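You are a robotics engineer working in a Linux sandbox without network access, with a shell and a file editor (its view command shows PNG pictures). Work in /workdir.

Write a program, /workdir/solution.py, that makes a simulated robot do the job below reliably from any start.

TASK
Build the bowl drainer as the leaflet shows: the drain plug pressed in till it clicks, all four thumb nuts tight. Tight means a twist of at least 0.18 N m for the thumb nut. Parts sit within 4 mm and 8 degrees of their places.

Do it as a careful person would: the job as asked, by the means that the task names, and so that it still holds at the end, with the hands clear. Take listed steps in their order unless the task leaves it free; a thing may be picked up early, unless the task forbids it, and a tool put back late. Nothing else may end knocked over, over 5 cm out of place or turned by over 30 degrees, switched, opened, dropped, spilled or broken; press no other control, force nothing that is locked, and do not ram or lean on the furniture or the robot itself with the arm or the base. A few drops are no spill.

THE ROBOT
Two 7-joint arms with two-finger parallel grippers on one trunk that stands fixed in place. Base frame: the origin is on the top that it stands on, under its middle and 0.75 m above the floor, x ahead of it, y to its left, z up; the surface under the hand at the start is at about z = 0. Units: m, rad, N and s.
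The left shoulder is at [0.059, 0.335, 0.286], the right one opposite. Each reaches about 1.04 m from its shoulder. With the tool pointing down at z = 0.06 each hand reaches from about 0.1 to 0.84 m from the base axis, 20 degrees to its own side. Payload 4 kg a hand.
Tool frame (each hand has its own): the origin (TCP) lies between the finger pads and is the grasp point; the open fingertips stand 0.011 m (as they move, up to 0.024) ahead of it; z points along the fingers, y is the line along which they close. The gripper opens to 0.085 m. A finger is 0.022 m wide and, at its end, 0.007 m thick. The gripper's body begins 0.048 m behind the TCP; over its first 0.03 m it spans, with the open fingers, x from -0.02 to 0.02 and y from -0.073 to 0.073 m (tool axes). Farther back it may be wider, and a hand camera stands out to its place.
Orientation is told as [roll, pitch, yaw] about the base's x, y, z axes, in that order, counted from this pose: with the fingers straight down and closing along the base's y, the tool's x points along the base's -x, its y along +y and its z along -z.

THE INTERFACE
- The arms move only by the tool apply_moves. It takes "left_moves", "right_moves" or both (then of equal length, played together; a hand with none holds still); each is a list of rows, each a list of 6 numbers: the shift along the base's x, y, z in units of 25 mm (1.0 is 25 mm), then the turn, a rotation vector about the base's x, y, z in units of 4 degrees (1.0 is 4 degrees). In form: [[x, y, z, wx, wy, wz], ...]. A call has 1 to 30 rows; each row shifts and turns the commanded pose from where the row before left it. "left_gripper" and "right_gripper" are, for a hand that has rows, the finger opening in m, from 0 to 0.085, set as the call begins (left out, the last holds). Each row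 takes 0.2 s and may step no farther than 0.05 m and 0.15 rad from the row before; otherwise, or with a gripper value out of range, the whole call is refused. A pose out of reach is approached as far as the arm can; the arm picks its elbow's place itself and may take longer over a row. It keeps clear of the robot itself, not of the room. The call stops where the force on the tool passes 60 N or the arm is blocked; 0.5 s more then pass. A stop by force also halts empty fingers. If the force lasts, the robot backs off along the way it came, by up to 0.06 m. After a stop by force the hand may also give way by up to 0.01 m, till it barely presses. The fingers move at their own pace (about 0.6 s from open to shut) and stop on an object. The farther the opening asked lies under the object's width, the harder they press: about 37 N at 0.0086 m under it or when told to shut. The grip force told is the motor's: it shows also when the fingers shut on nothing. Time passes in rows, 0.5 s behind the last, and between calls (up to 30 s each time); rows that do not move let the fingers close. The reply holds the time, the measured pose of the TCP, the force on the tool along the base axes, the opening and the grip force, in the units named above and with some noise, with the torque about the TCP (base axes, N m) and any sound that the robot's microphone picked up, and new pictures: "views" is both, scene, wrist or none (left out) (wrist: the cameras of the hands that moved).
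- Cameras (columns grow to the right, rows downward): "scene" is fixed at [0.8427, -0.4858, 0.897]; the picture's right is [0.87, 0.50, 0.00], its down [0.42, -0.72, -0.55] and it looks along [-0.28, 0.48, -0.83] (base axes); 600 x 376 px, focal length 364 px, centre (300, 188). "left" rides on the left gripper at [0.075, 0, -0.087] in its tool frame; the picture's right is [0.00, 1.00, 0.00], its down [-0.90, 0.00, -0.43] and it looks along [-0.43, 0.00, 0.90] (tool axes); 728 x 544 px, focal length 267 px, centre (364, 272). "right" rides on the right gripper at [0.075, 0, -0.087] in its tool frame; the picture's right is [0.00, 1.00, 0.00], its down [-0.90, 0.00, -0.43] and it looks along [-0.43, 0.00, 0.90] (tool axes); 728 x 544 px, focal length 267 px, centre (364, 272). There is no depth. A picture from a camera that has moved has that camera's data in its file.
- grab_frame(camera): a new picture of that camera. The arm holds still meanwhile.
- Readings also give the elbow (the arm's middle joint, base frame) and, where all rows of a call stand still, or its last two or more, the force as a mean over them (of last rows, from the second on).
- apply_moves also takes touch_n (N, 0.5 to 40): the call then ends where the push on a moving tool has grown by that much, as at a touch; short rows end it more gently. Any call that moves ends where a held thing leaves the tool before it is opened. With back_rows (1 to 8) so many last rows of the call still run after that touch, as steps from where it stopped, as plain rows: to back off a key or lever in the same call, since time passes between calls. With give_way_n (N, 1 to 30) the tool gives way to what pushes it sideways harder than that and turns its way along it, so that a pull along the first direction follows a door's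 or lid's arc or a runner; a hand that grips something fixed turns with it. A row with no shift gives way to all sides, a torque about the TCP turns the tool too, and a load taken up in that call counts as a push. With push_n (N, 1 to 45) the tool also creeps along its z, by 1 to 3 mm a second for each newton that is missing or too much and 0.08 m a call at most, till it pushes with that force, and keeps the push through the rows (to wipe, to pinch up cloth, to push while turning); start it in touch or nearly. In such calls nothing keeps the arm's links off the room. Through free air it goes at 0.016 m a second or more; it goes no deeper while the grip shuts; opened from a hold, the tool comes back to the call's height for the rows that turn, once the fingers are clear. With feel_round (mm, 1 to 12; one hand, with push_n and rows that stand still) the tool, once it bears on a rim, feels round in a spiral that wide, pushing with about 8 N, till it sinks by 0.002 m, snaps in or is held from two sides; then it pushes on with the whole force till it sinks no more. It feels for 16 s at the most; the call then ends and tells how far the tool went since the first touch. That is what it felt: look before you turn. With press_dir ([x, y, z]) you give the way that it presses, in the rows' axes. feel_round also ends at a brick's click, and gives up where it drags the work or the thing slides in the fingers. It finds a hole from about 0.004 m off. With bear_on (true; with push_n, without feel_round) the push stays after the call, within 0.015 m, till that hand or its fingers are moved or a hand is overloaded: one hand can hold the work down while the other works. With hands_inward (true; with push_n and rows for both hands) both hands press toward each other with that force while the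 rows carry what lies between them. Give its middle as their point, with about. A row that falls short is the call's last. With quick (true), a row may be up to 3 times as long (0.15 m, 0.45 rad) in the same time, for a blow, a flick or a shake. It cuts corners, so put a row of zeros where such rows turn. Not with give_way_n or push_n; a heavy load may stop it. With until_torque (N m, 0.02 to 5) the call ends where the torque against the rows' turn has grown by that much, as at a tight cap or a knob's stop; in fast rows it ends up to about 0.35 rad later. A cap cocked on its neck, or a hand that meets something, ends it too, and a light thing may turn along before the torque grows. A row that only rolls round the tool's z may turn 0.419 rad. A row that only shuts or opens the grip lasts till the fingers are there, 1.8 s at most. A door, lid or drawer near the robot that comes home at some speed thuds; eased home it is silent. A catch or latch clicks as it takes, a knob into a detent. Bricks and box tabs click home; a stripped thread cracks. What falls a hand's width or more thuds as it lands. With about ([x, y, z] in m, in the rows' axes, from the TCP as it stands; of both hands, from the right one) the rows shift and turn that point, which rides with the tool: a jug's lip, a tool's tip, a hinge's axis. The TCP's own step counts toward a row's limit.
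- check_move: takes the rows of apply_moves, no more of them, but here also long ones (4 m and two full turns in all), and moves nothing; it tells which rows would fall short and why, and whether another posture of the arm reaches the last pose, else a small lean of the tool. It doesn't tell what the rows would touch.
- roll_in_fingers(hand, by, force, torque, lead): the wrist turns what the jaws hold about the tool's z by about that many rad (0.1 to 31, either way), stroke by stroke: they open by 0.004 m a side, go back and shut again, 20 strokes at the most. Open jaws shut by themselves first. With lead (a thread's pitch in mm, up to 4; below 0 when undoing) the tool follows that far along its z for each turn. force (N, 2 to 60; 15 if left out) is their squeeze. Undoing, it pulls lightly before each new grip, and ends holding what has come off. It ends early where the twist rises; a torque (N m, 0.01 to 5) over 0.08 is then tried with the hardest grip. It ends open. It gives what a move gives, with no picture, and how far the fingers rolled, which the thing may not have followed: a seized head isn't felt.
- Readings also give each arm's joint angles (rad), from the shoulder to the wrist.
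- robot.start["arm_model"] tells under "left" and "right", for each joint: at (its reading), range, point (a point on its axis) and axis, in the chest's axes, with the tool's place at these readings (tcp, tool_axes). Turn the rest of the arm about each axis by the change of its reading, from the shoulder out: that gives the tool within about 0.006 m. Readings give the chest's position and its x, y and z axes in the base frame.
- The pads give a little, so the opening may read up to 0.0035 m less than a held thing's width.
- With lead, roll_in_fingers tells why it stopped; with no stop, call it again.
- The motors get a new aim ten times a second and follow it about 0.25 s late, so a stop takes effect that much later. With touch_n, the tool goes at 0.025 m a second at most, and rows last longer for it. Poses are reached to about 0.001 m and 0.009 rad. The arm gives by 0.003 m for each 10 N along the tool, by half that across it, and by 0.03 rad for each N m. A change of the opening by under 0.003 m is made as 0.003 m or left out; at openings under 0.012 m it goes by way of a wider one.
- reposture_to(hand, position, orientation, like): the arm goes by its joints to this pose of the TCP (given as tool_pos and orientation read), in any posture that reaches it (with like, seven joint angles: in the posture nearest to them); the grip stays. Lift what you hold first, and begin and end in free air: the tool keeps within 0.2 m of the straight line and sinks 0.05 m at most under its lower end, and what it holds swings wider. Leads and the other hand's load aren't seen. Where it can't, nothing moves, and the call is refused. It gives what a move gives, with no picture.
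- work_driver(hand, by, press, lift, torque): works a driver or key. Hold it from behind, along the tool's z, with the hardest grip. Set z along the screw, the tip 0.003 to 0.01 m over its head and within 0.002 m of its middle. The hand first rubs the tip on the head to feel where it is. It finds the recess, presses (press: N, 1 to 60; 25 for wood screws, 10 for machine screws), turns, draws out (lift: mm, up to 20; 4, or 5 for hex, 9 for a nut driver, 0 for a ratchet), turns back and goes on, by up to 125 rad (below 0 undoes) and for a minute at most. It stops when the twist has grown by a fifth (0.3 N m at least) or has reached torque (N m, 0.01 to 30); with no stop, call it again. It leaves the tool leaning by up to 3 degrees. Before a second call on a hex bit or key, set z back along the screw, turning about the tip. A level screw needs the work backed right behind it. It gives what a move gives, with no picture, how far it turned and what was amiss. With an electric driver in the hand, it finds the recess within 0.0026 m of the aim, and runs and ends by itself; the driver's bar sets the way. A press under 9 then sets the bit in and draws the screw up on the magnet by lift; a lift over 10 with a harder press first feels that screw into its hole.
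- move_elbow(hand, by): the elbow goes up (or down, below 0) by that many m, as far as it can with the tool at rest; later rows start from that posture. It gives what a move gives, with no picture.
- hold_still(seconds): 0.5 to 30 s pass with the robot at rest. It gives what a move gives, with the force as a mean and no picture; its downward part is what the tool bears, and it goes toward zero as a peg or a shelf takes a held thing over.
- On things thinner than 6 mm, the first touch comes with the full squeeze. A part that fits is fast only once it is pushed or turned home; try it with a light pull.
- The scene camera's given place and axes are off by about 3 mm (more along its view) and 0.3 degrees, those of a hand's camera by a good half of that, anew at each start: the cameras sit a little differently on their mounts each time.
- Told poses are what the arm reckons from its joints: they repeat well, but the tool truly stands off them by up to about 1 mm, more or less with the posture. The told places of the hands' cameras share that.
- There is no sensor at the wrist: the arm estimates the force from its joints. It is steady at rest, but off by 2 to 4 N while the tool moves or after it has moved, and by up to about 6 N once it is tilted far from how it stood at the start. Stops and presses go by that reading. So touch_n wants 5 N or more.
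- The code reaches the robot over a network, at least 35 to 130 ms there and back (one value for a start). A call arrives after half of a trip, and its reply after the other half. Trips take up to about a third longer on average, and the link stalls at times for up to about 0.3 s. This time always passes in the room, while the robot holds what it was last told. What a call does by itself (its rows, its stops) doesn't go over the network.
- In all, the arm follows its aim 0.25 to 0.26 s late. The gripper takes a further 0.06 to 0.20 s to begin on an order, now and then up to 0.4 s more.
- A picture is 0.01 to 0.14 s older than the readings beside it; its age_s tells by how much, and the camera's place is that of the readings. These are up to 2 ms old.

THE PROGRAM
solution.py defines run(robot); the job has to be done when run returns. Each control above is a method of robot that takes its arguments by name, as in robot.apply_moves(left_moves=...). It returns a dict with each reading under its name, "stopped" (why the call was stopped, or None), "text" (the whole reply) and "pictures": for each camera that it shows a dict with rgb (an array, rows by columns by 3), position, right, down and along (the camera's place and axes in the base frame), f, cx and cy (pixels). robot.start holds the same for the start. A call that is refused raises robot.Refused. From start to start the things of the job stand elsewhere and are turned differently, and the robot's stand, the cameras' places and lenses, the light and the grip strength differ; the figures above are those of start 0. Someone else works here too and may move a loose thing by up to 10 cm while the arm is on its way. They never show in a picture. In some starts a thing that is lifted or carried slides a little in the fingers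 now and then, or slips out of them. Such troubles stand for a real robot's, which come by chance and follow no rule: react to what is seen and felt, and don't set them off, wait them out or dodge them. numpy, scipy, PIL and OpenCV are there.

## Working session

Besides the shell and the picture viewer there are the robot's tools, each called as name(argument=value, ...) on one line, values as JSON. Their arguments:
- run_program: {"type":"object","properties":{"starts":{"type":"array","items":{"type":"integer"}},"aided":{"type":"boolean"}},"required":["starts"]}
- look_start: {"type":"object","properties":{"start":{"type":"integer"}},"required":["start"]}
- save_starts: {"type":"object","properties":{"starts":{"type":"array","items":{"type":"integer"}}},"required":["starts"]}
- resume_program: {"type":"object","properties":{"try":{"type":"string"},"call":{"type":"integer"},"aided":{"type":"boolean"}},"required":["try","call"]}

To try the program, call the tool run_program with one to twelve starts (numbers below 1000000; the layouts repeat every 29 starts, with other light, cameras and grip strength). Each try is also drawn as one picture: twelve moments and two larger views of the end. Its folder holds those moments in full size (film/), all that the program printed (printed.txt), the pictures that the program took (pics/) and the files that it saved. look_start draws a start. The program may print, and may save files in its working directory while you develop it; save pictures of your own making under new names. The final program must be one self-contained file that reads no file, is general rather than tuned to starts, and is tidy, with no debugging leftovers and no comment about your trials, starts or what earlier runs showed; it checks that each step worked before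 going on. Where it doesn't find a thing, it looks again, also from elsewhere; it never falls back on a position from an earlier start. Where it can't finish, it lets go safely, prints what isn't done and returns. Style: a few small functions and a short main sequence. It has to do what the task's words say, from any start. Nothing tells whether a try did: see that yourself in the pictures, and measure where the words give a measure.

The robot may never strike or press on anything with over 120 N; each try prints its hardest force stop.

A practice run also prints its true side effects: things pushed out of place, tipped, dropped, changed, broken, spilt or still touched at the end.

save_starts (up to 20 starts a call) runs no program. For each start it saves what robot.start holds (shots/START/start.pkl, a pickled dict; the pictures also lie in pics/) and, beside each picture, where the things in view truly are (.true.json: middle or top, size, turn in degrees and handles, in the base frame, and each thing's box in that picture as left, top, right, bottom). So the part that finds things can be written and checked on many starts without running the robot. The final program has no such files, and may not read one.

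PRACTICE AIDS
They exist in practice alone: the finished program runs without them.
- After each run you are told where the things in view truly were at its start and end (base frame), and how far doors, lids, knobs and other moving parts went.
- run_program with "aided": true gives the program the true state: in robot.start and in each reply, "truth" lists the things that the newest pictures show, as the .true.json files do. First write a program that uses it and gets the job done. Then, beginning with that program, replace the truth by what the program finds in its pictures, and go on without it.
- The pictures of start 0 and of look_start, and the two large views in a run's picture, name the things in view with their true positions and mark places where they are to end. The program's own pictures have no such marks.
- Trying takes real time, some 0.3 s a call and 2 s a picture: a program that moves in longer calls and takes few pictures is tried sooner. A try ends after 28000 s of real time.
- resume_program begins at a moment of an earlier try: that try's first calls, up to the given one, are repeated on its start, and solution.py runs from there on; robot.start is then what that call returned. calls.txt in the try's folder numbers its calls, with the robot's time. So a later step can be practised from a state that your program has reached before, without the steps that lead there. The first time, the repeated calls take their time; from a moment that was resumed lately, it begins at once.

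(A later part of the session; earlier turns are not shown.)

```bash
cd /workdir && wc -l src/*.py && cat src/g_arm.py
```

```text
   79 src/a_geom.py
  123 src/b_shape.py
  110 src/c_parts.py
  202 src/d_view.py
   84 src/e_find.py
  110 src/f_kinds.py
  186 src/g_arm.py
  264 src/h_world.py
   69 src/i_plan.py
  350 src/j_work.py
 1577 total


# ---------------------------------------------------------------- the arms

WRIST, MARKS = wrist(), finger_marks()
DOWN = np.diag([-1.0, 1.0, -1.0])
OPEN = 0.085
HIGH = 0.36  # m: a hand at this height is over everything on the table


class Trouble(Exception):
    """A step did not go as planned and has to be begun again."""


class Stuck(Exception):
    """The job cannot be finished."""


def plumb(position, tool):
    """The pose at a position with the fingers straight down, turned like the tool."""
    return pose(position, rot(UP * heading(tool[:3, :3] @ DOWN)) @ DOWN)


def backed_off(tool):
    """The pose from which the fingers slide onto a part that they take aslant, one under the other."""
    return shifted(tool, -tool[:3, 2] * 0.05 * abs(tool[2, 1]))


def between(first, second, step, rolls=0):
    """Tool poses from the first (left out) to the second, with so many whole rolls on the way."""
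    swing = unit(np.cross(first[:3, 2], second[:3, 2])) * angle(first[:3, 2], second[:3, 2])
    roll = heading((rot(swing) @ first[:3, :3]).T @ second[:3, :3]) + 2 * np.pi * rolls
    turn = np.hypot(np.linalg.norm(swing), roll)
    count = int(np.ceil(max(apart(first, second) / step, turn / min(0.14, 8 * step), 0.1)))
    return [pose(first[:3, 3] + share * (second - first)[:3, 3], rot(swing * share) @ first[:3, :3] @ rot(UP * roll * share))
            for share in np.arange(1, count + 1) / count]


class Arm:
    """One arm with its gripper and camera.

    load is the part that it carries, source where that came from and grip the opening on it. In the tool's
    frame, gripped is the part's pose as it was taken, held as it was last seen, and level the bench's lie then.
    ledge holds points along the leaflet's top, over which the upper arm has to pass.
    """

    def __init__(self, robot, side):
        self.robot, self.side, self.shunned, self.clicks, self.ledge = robot, side, [], 0, None
        self.load = self.source = self.grip = self.gripped = self.held = self.level = None
        model, start = robot.start["arm_model"][side], robot.start
        points, axes, tool_axes = (np.array(model[key]) for key in ("point", "axis", "tool_axes"))
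        self.shoulder = points[1] + start["chest position"]
        self.upper, self.fore = (np.linalg.norm(points[k + 2] - points[k]) for k in (1, 3))
        self.hand = np.linalg.norm(points[5] - model["tcp"])
        hinge = tool_axes @ np.cross(points[5] - points[3], tool_axes[2])
        self.spin = -np.sign(axes[6] @ tool_axes[2])
        self.roll_zero = model["at"][6] - self.spin * np.arctan2(hinge[1], hinge[0])
        self.parking = pose(self.shoulder * [1, 1, 0] + [0.35, 0.28 * np.sign(self.shoulder[1]), HIGH], DOWN)
        self.mount = self.calibrate(start["pictures"][side])
        self.note(start)

    @staticmethod
    def calibrate(picture):
        """The camera's true place on the hand, from where the open fingers stand in its picture."""
        marks, quality = fit(MARKS, np.eye(4), [View(picture, CAMERA)], spread(2.5, 0.15), about=CAMERA[:3, 3])
        return inverse(marks) @ CAMERA if quality > 0.6 else CAMERA

    def note(self, reply):
        """Takes this arm's readings, and its picture if there is one, from a reply; gives the reason for a stop."""
        self.gap, self.joints, self.elbow = (reply[f"{self.side}_{name}"] for name in ("finger_gap", "joint angles", "elbow"))
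        turn = Rotation.from_euler("xyz", reply[self.side + "_orientation"]).as_matrix() @ DOWN
        picture, stopped = reply.get("pictures", {}).get(self.side), reply.get("stopped") or ""
        self.tool = pose(reply[self.side + "_tool_pos"], told_place(picture)[:3, :3] @ CAMERA[:3, :3].T if picture else turn)
        self.view = picture and View(picture, self.tool @ self.mount, self.tool, self.gap)
        self.clicks += any(sound in reply.get("text", "") for sound in ("click", "snap"))
        if self.load and ("left the tool" in stopped or self.gap < max(self.grip - 6 * MM, self.grip / 3)):
            thing, self.load = self.load, None
            thing.lose(self.tool[:3, 3])
            raise Trouble(f"the {thing.kind.name} slipped out of the fingers")
        return stopped

    def load_up(self, thing, hold):
        """Takes note of a part that the fingers have just closed on; they have centred it and set it square."""
        miss = inverse(self.tool) @ thing.place @ hold.tool
        self.gripped = self.held = pose(miss[:3, 3] * [1, 0, 1], rot(Y * rotvec(miss))) @ inverse(hold.tool)
        self.load, self.source, self.grip, thing.place, thing.views = thing, thing.place, self.gap, None, []
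        self.level = inverse(self.tool) @ plumb(UP, self.tool)

    def bodies(self, tool):
        """The shapes that ride along with the tool."""
        if self.load:
            return [(gripper(round(self.gap / MM)), tool), (WRIST, tool), (self.load.shape, tool @ self.held)]
        return [(gripper(85), shifted(tool, tool[:3, 2] * 0.013)), (WRIST, tool)]

    def links(self, tool):
        """With the elbow up: the upper arm and the forearm, as vectors."""
        reach = tool[:3, 3] - self.hand * tool[:3, 2] - self.shoulder
        distance = np.sqrt(reach @ reach)
        way = reach / distance
        along = min(1.0, max(-1.0, (self.upper ** 2 - self.fore ** 2 + distance ** 2) / (2 * distance * self.upper)))
        upper = self.upper * (way * along + (UP - way * way[2]) * np.sqrt((1 - along ** 2) / (1.0001 - way[2] ** 2)))
        return upper, reach - upper

    def posture(self, tool):
        """With the elbow up: the wrist's distance from the shoulder, its bend, and the last joint's angle."""
        upper, fore = self.links(tool)
        x, y, z = fore @ tool[:3, :3]
        roll = self.roll_zero + self.spin * np.arctan2(-x, y)
        return np.linalg.norm(upper + fore), np.arctan2(np.hypot(x, y), z), (roll + np.pi) % (2 * np.pi) - np.pi

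    def leeway(self, tool):
        """How far the upper arm's axis stays from the leaflet."""
        if self.ledge is None:
            return np.inf
        way, points = self.links(tool)[0] / self.upper, self.ledge - self.shoulder
        return np.linalg.norm(points - np.clip(points @ way, 0.05, self.upper)[:, None] * way, axis=1).min()

    def strain(self, tool):
        """How awkward a pose is for this arm; infinite where it is out of reach."""
        distance, bend, roll = self.posture(tool)
        fits = 0.26 < distance < 0.715 and 0.2 < bend < 1.92 and abs(roll) < 2.9 and tool[2, 2] < -0.4
        leeway = self.leeway(tool) if fits else 0
        if leeway < 0.073:
            return np.inf
        return (max(0, distance - 0.66) / 0.03 + max(0, 0.33 - distance) / 0.04 + max(0, 0.095 - leeway) / 0.006
                + max(0, bend - 1.7) / 0.1 + max(0, 0.55 - bend) / 0.1 + max(0, abs(roll) - 2.6) / 0.2 + abs(roll) / 20
                + sum(4 for other in self.shunned if apart(tool, other) < 0.02 and twist(tool, other) < 0.15))

    def within_reach(self, tool):
        reach = tool[:3, 3] - self.hand * tool[:3, 2] - self.shoulder
        over = np.linalg.norm(reach[:2]) - np.sqrt(max(0.718 ** 2 - reach[2] ** 2, 0.01))
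        return shifted(tool, -max(over, 0) * unit(reach * [1, 1, 0]))

    def sweep(self, goal, posts):
        """The poses from here to a goal by way of some points, rolling the way round that the last joint allows."""
        corners = np.array([self.tool[:3, 3], *posts, goal[:3, 3]])
        lengths = np.r_[0, np.cumsum(np.linalg.norm(np.diff(corners, axis=0), axis=1) + 1e-6)]

        def poses(rolls):
            turns = [self.tool] + between(self.tool, pose(corners[0] + X * lengths[-1], goal[:3, :3]), 0.04, rolls)
            return [pose([np.interp(length, lengths, line) for line in corners.T], turn[:3, :3])
                    for length, turn in zip(np.linspace(0, lengths[-1], len(turns)), turns)]
        rolls = np.unwrap([self.joints[6]] + [self.posture(tool)[2] for tool in poses(0)])
        return poses(self.spin * np.round(rolls[-1] / (2 * np.pi)))

    def follow(self, path, gap=None, look=False, rest=0, **feeling):
        """Moves through the poses and then stands for some rows; tells whether what it was to feel for ended that."""
        rows = [np.r_[(b - a)[:3, 3] / 0.025, np.degrees(rotvec(b[:3, :3] @ a[:3, :3].T)) / 4].tolist()
                for a, b in zip([self.tool] + path, path)] + [[0.0] * 6] * (rest + look)
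        options = {} if gap is None else {self.side + "_gripper": float(np.clip(gap, 0, OPEN))}
        for first in range(0, len(rows), 30):
            if look and first + 30 >= len(rows):
                options["views"] = "wrist"
            stopped = self.note(self.robot.apply_moves(**{self.side + "_moves": rows[first:first + 30]}, **options, **feeling))
            if stopped and (not feeling or "blocked" in stopped):
                self.shunned += [self.tool] + path[-1:]
                raise Trouble(f"the {self.side} arm was stopped: {stopped}")
            if stopped:
                return True
        return False

    def go(self, *goals, step=0.015, **options):
        """Moves in straight lines through the goals."""
        return self.follow([tool for a, b in zip((self.tool,) + goals, goals) for tool in between(a, b, step)], **options)

    def press(self, force, rows, **options):
        """Pushes straight down with a force."""
        return self.follow([], rest=rows, push_n=force, press_dir=[0, 0, -1], **options)

    def repose(self, goal):
        """Goes to a pose by the joints, with the elbow up, if there is a way."""
        x, y, _ = sum(self.links(goal))
        like = [float(np.arctan2(y, x)), 0.5, 0.0, 1.3, 0.0, 1.3, float(self.posture(goal)[2])]
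        turn = Rotation.from_matrix(goal[:3, :3] @ DOWN).as_euler("xyz").tolist()
        with contextlib.suppress(self.robot.Refused):
            self.note(self.robot.reposture_to(hand=self.side, position=goal[:3, 3].tolist(), orientation=turn, like=like))

    def lift_elbow(self):
        """Brings the elbow back up where it has sagged to one side."""
        sag = self.shoulder + self.links(self.tool)[0] - self.elbow
        if np.linalg.norm(sag) > 0.06:
            with contextlib.suppress(self.robot.Refused):
                self.note(self.robot.move_elbow(hand=self.side, by=float(max(sag[2], 0) + 0.01)))

    def at(self, goal, distance=5 * MM, turn=0.05):
        return apart(self.tool, goal) < distance and twist(self.tool, goal) < turn
```

```bash
cd /workdir && cat src/i_plan.py
```

```text
# ---------------------------------------------------------------- planning

Move = collections.namedtuple("Move", "arm hold thing start goal seat")


def cheapest(options, appraise):
    """The best outcome of options that are listed with a least cost; appraising them is slow."""
    best = np.inf, None
    for option in sorted(options, key=lambda option: option[0]):
        if option[0] < best[0]:
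            best = min(best, appraise(*option), key=lambda outcome: outcome[0])
    return best


def plan(bench, arms, starts, goals, ways):
    """The cost of the easiest move from one of the starts (part, pose) to one of the goals (seat, pose), and that move."""
    things = [thing for thing, _ in starts]
    kind = things[0].kind

    def stances(arm, hold, places):
        options = [(max(arm.strain(tool), arm.strain(shifted(tool, UP * (kind.entry + 0.03)))), label, place @ twin)
                   for label, place in places for twin in kind.twins for tool in [place @ twin @ hold.tool] if tool[2, 2] < -0.4]
        return [option for option in options if option[0] < np.inf]

    def appraise(_, arm, hold, takes, puts):
        release = hold._replace(opening=min(hold.opening, hold.width + 10 * MM))
        take_cost, take = cheapest(takes, lambda cost, thing, place: (cost + bench.crowding(hold, place, [thing]), (thing, place)))
        if take is None:
            return np.inf, None
        put_cost, put = cheapest(puts, lambda cost, seat, place: (cost + bench.crowding(release, place, take[:1]), (place, seat)))
        return hold.cost + 0.3 * arm.at(arm.parking) + take_cost + put_cost, put and Move(arm, hold, *take, *put)

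    options = []
    for arm, hold in itertools.product(arms, ways):
        takes = stances(arm, hold, starts)
        puts = takes and stances(arm, hold, goals)
        if puts:
            options.append((hold.cost + sum(min(stance[0] for stance in side) for side in (takes, puts)), arm, hold, takes, puts))
    return cheapest(options, appraise)


def best_way(bench, arms, starts, goals, rests, spots):
    """The cost of bringing a part to a seat, if need be laid down on the way as in these rests, and the first move."""
    kind = starts[0][0].kind
    best = plan(bench, arms, starts, goals, kind.holds)
    for depth, rest in enumerate(rests):
        for spot, yaw in itertools.product(spots, np.arange(8 // kind.repeats if rest[2, 2] > 0.999 else 8) * np.pi / 4):
            place = flat(*spot[:2], 0, heading(bench.mat) + yaw) @ rest
            if best[0] > 7 + 7 * depth and bench.clearance([(kind.shape, place)]) > 8 * MM:
                cost, move = plan(bench, arms, starts, [(None, place)], kind.all_holds)
                if cost + 3 < best[0]:
                    onward, _ = best_way(bench, arms, [(move.thing, place)], goals, rests[:depth], spots[:3])
                    best = min(best, (cost + 3 + onward, move), key=lambda outcome: outcome[0])
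    return best


def next_move(bench, arms, kind, free_seats):
    """A move that fits a loose part of this kind or, failing that, lays one where and how it is better taken."""
    starts = [(thing, thing.place) for thing in bench.loose(kind)]
    goals = [(seat, bench.tray.place @ seat) for seat in free_seats]
    cost, move = best_way(bench, arms, starts, goals, [kind.rests[0], kind.halfway], bench.free_spots(kind.shape)[:8])
    if move is None:
        for thing, _ in starts:
            thing.lose(thing.middle)
        raise Trouble(f"no way to take the {kind.name} to its place")
    log("plan", kind.name, round(cost, 2), move.arm.side, "relay" * (move.seat is None))
    return move
```

```bash
cd /workdir && cat src/j_work.py
```

```text
# ---------------------------------------------------------------- the work

LEAD = 1.0 * MM / (2 * np.pi)  # how far a nut sinks for each rad
TIGHT = 0.26  # N m


class Worker:
    """Both arms at the bench."""

    def __init__(self, robot):
        self.robot, self.bench = robot, Bench()
        self.arms = [Arm(robot, side) for side in ("left", "right")]

    def travel(self, arm, goal, **options):
        """Parks the other arm and goes up and over everything, to the goal or as near above it as is clear."""
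        self.park(but=arm)
        self.pass_over(arm, goal, **options)

    def park(self, but=None):
        for arm in self.arms:
            if arm is not but and not arm.at(arm.parking, 0.05, 4):
                self.pass_over(arm, arm.parking)
        return True

    def pass_over(self, arm, goal, look=False, gap=None):
        goal = arm.within_reach(at_height(goal, max(goal[2, 3], self.bench.clear_height(arm, goal))))
        if arm.joints[1] < -0.15 and not arm.load:
            self.go_round(arm, arm.tool)
        arm.lift_elbow()
        way = self.way_over(arm, goal)
        arm.follow(between(arm.tool, way[0], 0.02) + [tool for a, b in zip(way, way[1:]) for tool in between(a, b, 0.047)], gap)
        if not arm.at(way[-1], 0.015, 0.1):
            log("short", arm, way[-1])
            arm.shunned.append(goal)
            self.go_round(arm, goal)
        arm.lift_elbow()
        arm.go(at_height(goal, arm.tool[2, 3]), goal, step=0.025, look=look)
        if not arm.at(goal, 8 * MM):
            log("short", arm, goal)
            raise Trouble(f"the {arm.side} arm does not get there")

    def way_over(self, arm, goal):
        """The poses from over here to over a goal. A load goes round the tray and stays low, in case it should fall."""
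        sweep = arm.sweep(goal, self.bench.detour(arm.tool[:3, 3], goal[:3, 3], arm.shoulder) if arm.load else [])
        rows, heights, slope = np.arange(len(sweep)), np.array([tool[2, 3] for tool in sweep]), 0.0
        if arm.load:
            heights[1:-1], slope = min(heights[[0, -1]]) + 0.026, 0.07
        for _ in range(5):
            way = [arm.within_reach(at_height(tool, height)) for tool, height in zip(sweep, heights)]
            needed = [max(self.bench.clear_height(arm, tool), (tool[2, 3] + 0.04) * (arm.leeway(tool) < 0.08)) for tool in way]
            needed = (needed - slope * np.maximum(np.abs(rows - rows[:, None]) - 1, 0)).max(1)
            if (needed < heights + MM).all():
                break
            heights = np.maximum(heights, needed)
        return way

    @staticmethod
    def go_round(arm, goal):
        """Goes high up and on to above a goal by the joints, where they are wound up or the straight way fell short."""
        arm.go(arm.within_reach(at_height(arm.tool, HIGH)), step=0.03)
        arm.repose(arm.within_reach(at_height(goal, HIGH)))

    def withdraw(self, arm, **options):
        """Goes straight up till the hand is clear."""
        free = backed_off(arm.tool)
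        height = max(free[2, 3] + 0.012, self.bench.clear_height(arm, free) + 5 * MM)
        arm.go(free, shifted(free, UP * 0.012), arm.within_reach(at_height(free, height)), **options)

    def look_at(self, point, height):
        """The pictures (one or none) of a point of the bench, from about so high above it."""
        def appraise(cost, arm, tool):
            return cost + 40 * max(0, self.bench.clear_height(arm, tool) - tool[2, 3]), (arm, tool)
        options, arms = [], [arm for arm in self.arms if arm.load] or self.arms
        for arm, yaw, lean in itertools.product(arms, np.arange(12) * np.pi / 6, (0, 0.3)):
            turn = rot(UP * yaw) @ DOWN @ rot(Y * lean)
            tool = pose(point - turn @ carry(CAMERA, np.array([0, -0.3, 1]) * height), turn)
            options.append((arm.strain(tool) + 3 * lean + apart(tool, arm.tool) + 0.3 * twist(tool, arm.tool), arm, tool))
        choice = cheapest(options, appraise)[1]
        if choice is None:
            return []
        self.travel(*choice, look=True, gap=None if choice[0].load else OPEN)
        return [choice[0].view]

    def survey(self):
        """Looks the bench over and finds the parts, the plainly seen ones first."""
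        bench, scene = self.bench, self.robot.start["pictures"]["scene"]
        far, near = [View(scene, told_place(scene))] + [arm.view for arm in self.arms if arm.view], []
        bench.find_mat(far)
        for side in (0.2, -0.2):
            if bench.mat is None:
                far += self.look_at(np.array([0.55, side, 0]), 0.45)
                bench.find_mat(far)
        if bench.mat is None:
            raise Trouble("the mat is not to be seen")
        self.place_leaflet(far)
        for column, x in enumerate((-0.33, -0.11, 0.11, 0.33)):
            for y in (0.07, -0.09)[::(-1) ** column]:
                near += self.look_at(carry(bench.mat, (x, y, 0)), 0.27)
        bench.mat = fit(MAT_SHAPE, bench.mat, near or far, spread((3, 3, 0), (0, 0, 0.4)))[0]
        self.place_leaflet(far + near)
        for least, kind in itertools.product((0.63, 0.5), KIT):
            bench.find(kind, far + near, bench.mat, (1.1, 0.56), least)
        return True

    def place_leaflet(self, views):
        self.bench.find_leaflet(views)
        for arm in self.arms:
            arm.ledge = carry(self.bench.leaflet, LEAFLET_TOP)

    def search(self, kind):
        """Looks from place to place till all parts of this kind are found."""
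        bench, views = self.bench, []
        spots = list(carry(bench.mat, [(x, y, 0) for x in np.arange(0.42, -0.43, -0.14) for y in (0.11, -0.02, -0.15)]))
        for thing in bench.missing(kind):
            if thing.lost_at is not None:
                spots = [thing.lost_at] + sorted(spots, key=lambda spot: np.linalg.norm(spot - thing.lost_at))
        for (height, least), spot in itertools.product(((0.18, 0.55), (0.13, 0.5)), spots):
            if not bench.missing(kind):
                return
            views = views[-2:] + self.look_at(spot, height + kind.shape.radius)
            bench.find_near(kind, views, spot, least)
        if not bench.loose(kind):
            raise Stuck(f"a {kind.name} is not to be found")

    def relocate(self, thing, view):
        """Measures a loose part anew in a picture; looks round it if it does not clearly lie as it did."""
        before, earlier = thing.place, thing.views[:2]
        place, quality = self.bench.measure(thing, before, [view])
        log("relocate", thing, place, quality)
        if quality < 0.58:
            thing.lose(thing.middle)
            self.bench.find_near(thing.kind, [view], thing.lost_at, max(0.45, quality + 0.1))
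            if thing.place is not None:
                place, earlier = thing.place, []
            elif quality < (0.36 if thing.kind is PLUG else 0.45):
                raise Trouble(f"the {thing.kind.name} is not where it was")
        thing.place = min((place @ twin for twin in thing.kind.twins), key=lambda twin: twist(twin, before))
        thing.views = [view] + earlier

    def watch_tray(self, arm):
        """Measures the tray anew in the hand's picture or, if it is not seen there, from higher up."""
        bench, load = self.bench, arm.bodies(arm.tool)[2:]
        place, quality = bench.measure_tray(bench.tray.place, [arm.view], 2, load)
        log("tray", bench.tray, place, quality)
        if quality < 0.5:
            views = self.look_at(bench.tray.middle, 0.34) or [arm.view]
            guesses = Evidence(views, [], flat(*bench.tray.middle[:2]), (0.6, 0.6), 3 * MM).candidates(TRAY.shape, TRAY.rests[0], 2 * np.pi, 3)
            place, quality = max((bench.measure_tray(guess, views, 5) for guess in [bench.tray.place] + [guess for _, guess in guesses]),
                                 key=quality_of)
            log("tray", bench.tray, place, quality)
        if quality < 0.4:
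            raise Trouble("the tray is not to be seen")
        bench.move_tray(place)

    @staticmethod
    def watch_load(arm):
        """Measures in the hand's picture how the part lies in the fingers; tells whether it is seen there."""
        pinch = carry(arm.tool, (0, 0, finger_tip(arm.gap) - 4 * MM))
        (still, as_gripped), (slid, as_slid) = (
            fit(arm.load.shape, arm.tool @ arm.gripped, [arm.view], errors, about=pinch)
            for errors in (spread((0.9, 0.4, 0.35), (0.5, 0.4, 0.5), arm.tool @ arm.level), spread((3, 0.5, 4), (0.7, 5, 0.7), arm.tool)))
        log("load", arm, ((still, as_gripped), (slid, as_slid)))
        if as_slid > max(as_gripped + 0.12, 0.35):
            arm.gripped = arm.held = inverse(arm.tool) @ slid
        elif as_gripped > 0.3:
            arm.held = inverse(arm.tool) @ still
        return as_gripped > 0.3 or as_slid > 0.35

    def take(self, move):
        """Looks at the part from close by and grips it."""
        arm, hold, thing = move.arm, move.hold, move.thing
        thing.place = move.start
        self.travel(arm, backed_off(move.start @ hold.tool), gap=OPEN, look=True)
        self.relocate(thing, arm.view)
        tool = thing.place @ hold.tool
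        worse = self.bench.crowding(hold, thing.place, [thing]) - self.bench.crowding(hold, move.start, [thing])
        if apart(thing.place, move.start) > 0.012 or twist(thing.place, move.start) > 0.42 or worse > 1.5 or arm.posture(tool)[0] > 0.725:
            raise Trouble(f"the {thing.kind.name} lies otherwise than it seemed")
        arm.go(at_height(backed_off(tool), arm.tool[2, 3]), gap=hold.opening)
        arm.go(backed_off(tool), tool, step=5 * MM, touch_n=9)
        if arm.at(tool, 2.5 * MM):
            arm.follow([], gap=hold.width - 9 * MM, rest=1)
            if max(hold.width - 4.5 * MM, hold.width / 2) < arm.gap < hold.width + 2.5 * MM:
                return arm.load_up(thing, hold)
            arm.follow([], gap=hold.opening, rest=1)
        arm.shunned.append(tool)
        self.withdraw(arm)
        raise Trouble(f"the fingers missed the {thing.kind.name}")

    @staticmethod
    def let_go(arm, **options):
        arm.load.place, arm.load = arm.tool @ arm.held, None
        arm.follow([], gap=arm.grip + 11 * MM, rest=1, **options)

    def set_down(self, arm, place):
        """Lays the load on the bench."""
        self.travel(arm, place @ inverse(arm.held), look=True)
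        self.watch_load(arm)
        thing, tool = arm.load, self.bench.grounded(arm.load.shape, place) @ inverse(arm.held)
        arm.go(at_height(tool, arm.tool[2, 3]), shifted(tool, -UP * 2 * MM), step=3 * MM, touch_n=6)
        self.let_go(arm)
        self.withdraw(arm, look=True)
        thing.views = [arm.view]

    def aim(self, arm, seat):
        """Brings the load just over its seat, by pictures, and gives the tool's pose for the seated part."""
        bench, kind = self.bench, arm.load.kind
        self.travel(arm, bench.tray.place @ seat @ inverse(arm.held), look=True)
        for _ in range(5):
            seen = self.watch_load(arm)
            self.watch_tray(arm)
            home = bench.tray.place @ seat @ inverse(arm.held)
            if not seen or bench.clearance(arm.bodies(home)[:2]) < -3 * MM:
                raise Trouble(f"the {kind.name} is held badly")
            hover = shifted(home, UP * (kind.entry + 7 * MM))
            aside = apart(at_height(hover, arm.tool[2, 3]), arm.tool)
            if aside < 3.5 * MM and arm.at(hover, 0.02):
                return home
            if not arm.at(arm.within_reach(at_height(hover, arm.tool[2, 3])), 0.012, 0.2):
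                self.travel(arm, home, look=True)
            elif arm.go(at_height(hover, max(arm.tool[2, 3] - 2 * aside, hover[2, 3])), hover, step=5 * MM, touch_n=9, look=True):
                self.withdraw(arm, look=True)
        raise Trouble(f"the {kind.name} does not get over its place")

    @staticmethod
    def insert(arm, home):
        """Lowers the load into its seat and presses it home (a nut: onto its thread); tells whether it went all the way."""
        kind = arm.load.kind
        force, slack = {PLUG: (35, 3.5 * MM), NUT: (6, 7 * MM)}.get(kind, (15, 3.5 * MM))
        arm.go(shifted(home, UP * (kind.entry + 5 * MM)), step=8 * MM)
        arm.go(shifted(home, UP * (kind.entry + 4 * MM)), shifted(home, -UP * 2 * MM), step=3 * MM, touch_n=7)
        log("lowered", arm, home)
        if arm.tool[2, 3] - home[2, 3] > slack:
            arm.press(max(force, 9), 3, feel_round=4)
            log("felt", arm, home)
        arm.press(force, 5)
        log("pressed", arm, home)
        return arm.tool[2, 3] - home[2, 3] < slack

    def click_in(self, arm, thing):
        """Presses on the plug's top with the shut fingertips till it clicks."""
        clicks, top = arm.clicks, carry(thing.place, UP * thing.shape.high[2]) + UP * finger_tip(0)
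        tool = min((pose(top, rot(UP * yaw) @ DOWN) for yaw in np.arange(12) * np.pi / 6),
                   key=lambda tool: arm.strain(tool) + twist(tool, arm.tool))
        self.travel(arm, tool, gap=0)
        arm.go(shifted(tool, -UP * 2 * MM), step=4 * MM, touch_n=7)
        log("lowered", arm, tool)
        arm.press(42, 10)
        log("pressed", arm, tool)
        self.withdraw(arm)
        if arm.clicks == clicks:
            print("The drain plug is pressed down as far as it goes, but no click was heard.")

    def screw_on(self, arm):
        """Starts a nut in the grip that brought it, then runs it down in the fingers till it is tight on the rail."""
        start, axis, room = arm.tool, (arm.tool @ arm.held)[:3, 3], 2.6 + arm.spin * arm.joints[6]
        turns = np.linspace(0, np.clip(room, 0.1, 2.6), 21)[1:]
        arm.follow([shifted(turned(start, -UP * turn, axis), -UP * turn * LEAD) for turn in turns])
        over = (arm.tool @ arm.held)[:3, 3] + UP * (6 * MM + finger_tip(arm.gap))
        log("stroke", arm, plumb(over, arm.tool))
        self.let_go(arm)
        arm.go(plumb(over, arm.tool))
        for _ in range(5):
            stopped = arm.note(self.robot.roll_in_fingers(hand=arm.side, by=16, force=20, torque=TIGHT, lead=1.0))
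            log("stroke", arm, plumb(over, arm.tool))
            if "torque" in stopped and arm.tool[2, 3] < over[2] - 2.5 * MM:
                return
        self.withdraw(arm)
        raise Stuck("a thumb nut does not get tight")

    def inspect(self, thing, views):
        """Checks in pictures, if need be from elsewhere too, that a fitted part sits where it belongs."""
        for again in (False, True):
            views = again and self.look_at(thing.middle, 0.12 + thing.shape.radius) or views
            place, quality = fit(thing.shape, thing.place, views, spread((1.5, 1.5, 2), 1.5), self.bench.bodies(thing))
            log("inspect", thing, place, quality)
            off = np.linalg.norm(carry(place, thing.shape.middle) - thing.middle) > 6 * MM or angle(place[:3, 2], UP) > 0.12
            if quality > 0.3 and not (off and quality > 0.5):
                return
        thing.lose(thing.middle)
        thing.place = place if quality > 0.5 else None
        raise Trouble(f"the {thing.kind.name} does not sit right")

    def put_in(self, move):
        """Brings the load into its seat; gives its pose on the tray."""
        seat = inverse(self.bench.tray.place) @ move.goal
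        for _ in range(3):
            if self.insert(move.arm, self.aim(move.arm, seat)):
                return seat
            self.withdraw(move.arm)
        move.arm.shunned.append(move.goal @ move.hold.tool)
        raise Trouble(f"the {move.thing.kind.name} does not go in")

    def mount(self, move):
        """Puts the load in, makes it fast, lets go and checks it."""
        arm, thing, clicks = move.arm, move.thing, move.arm.clicks
        seat = self.put_in(move)
        if thing.kind is NUT:
            self.screw_on(arm)
        else:
            self.let_go(arm, look=True)
        thing.seat, close_up = seat, arm.view
        self.withdraw(arm, look=True)
        views = [view for view in (close_up, arm.view) if view]
        self.watch_tray(arm)
        self.inspect(thing, views)
        if thing.kind is PLUG and arm.clicks == clicks:
            self.click_in(arm, thing)

    def fit_next(self, kind, seats):
        """Makes one move with a part of this kind; tells whether all its seats are filled."""
        for wanted in (TRAY, kind):
            self.search(wanted)
        move = next_move(self.bench, self.arms, kind, self.bench.empty_seats(kind, seats))
        self.take(move)
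        if move.seat is None:
            self.set_down(move.arm, move.goal)
            move.thing.place = self.bench.grounded(kind.shape, kind.levelled(move.thing.place))
        else:
            self.mount(move)
        return not self.bench.empty_seats(kind, seats)

    def persist(self, tries, step, *arguments):
        """Repeats a step, each time with empty hands, till it tells that it is through."""
        for _ in range(tries):
            try:
                for arm in self.arms:
                    if arm.load:
                        self.set_down(arm, arm.source)
                if step(*arguments):
                    return
            except (Trouble, self.robot.Refused) as trouble:
                print(f"Once more, as {trouble}.")
        raise Stuck("the same step went wrong too often")


def run(robot):
    worker = Worker(robot)
    try:
        worker.persist(3, worker.survey)
        for kind, places in LEAFLET_STEPS:
            worker.persist(8 + 3 * len(places), worker.fit_next, kind, places)
            print(f"Fitted: {len(places)} x {kind.name}.")
    except Stuck as reason:
        left = [kind.name for kind, places in LEAFLET_STEPS if worker.bench.empty_seats(kind, places)]
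        print(f"Stopped, as {reason}. Not fitted: {', '.join(left)}.")
    with contextlib.suppress(Stuck):
        worker.persist(3, worker.park)
```

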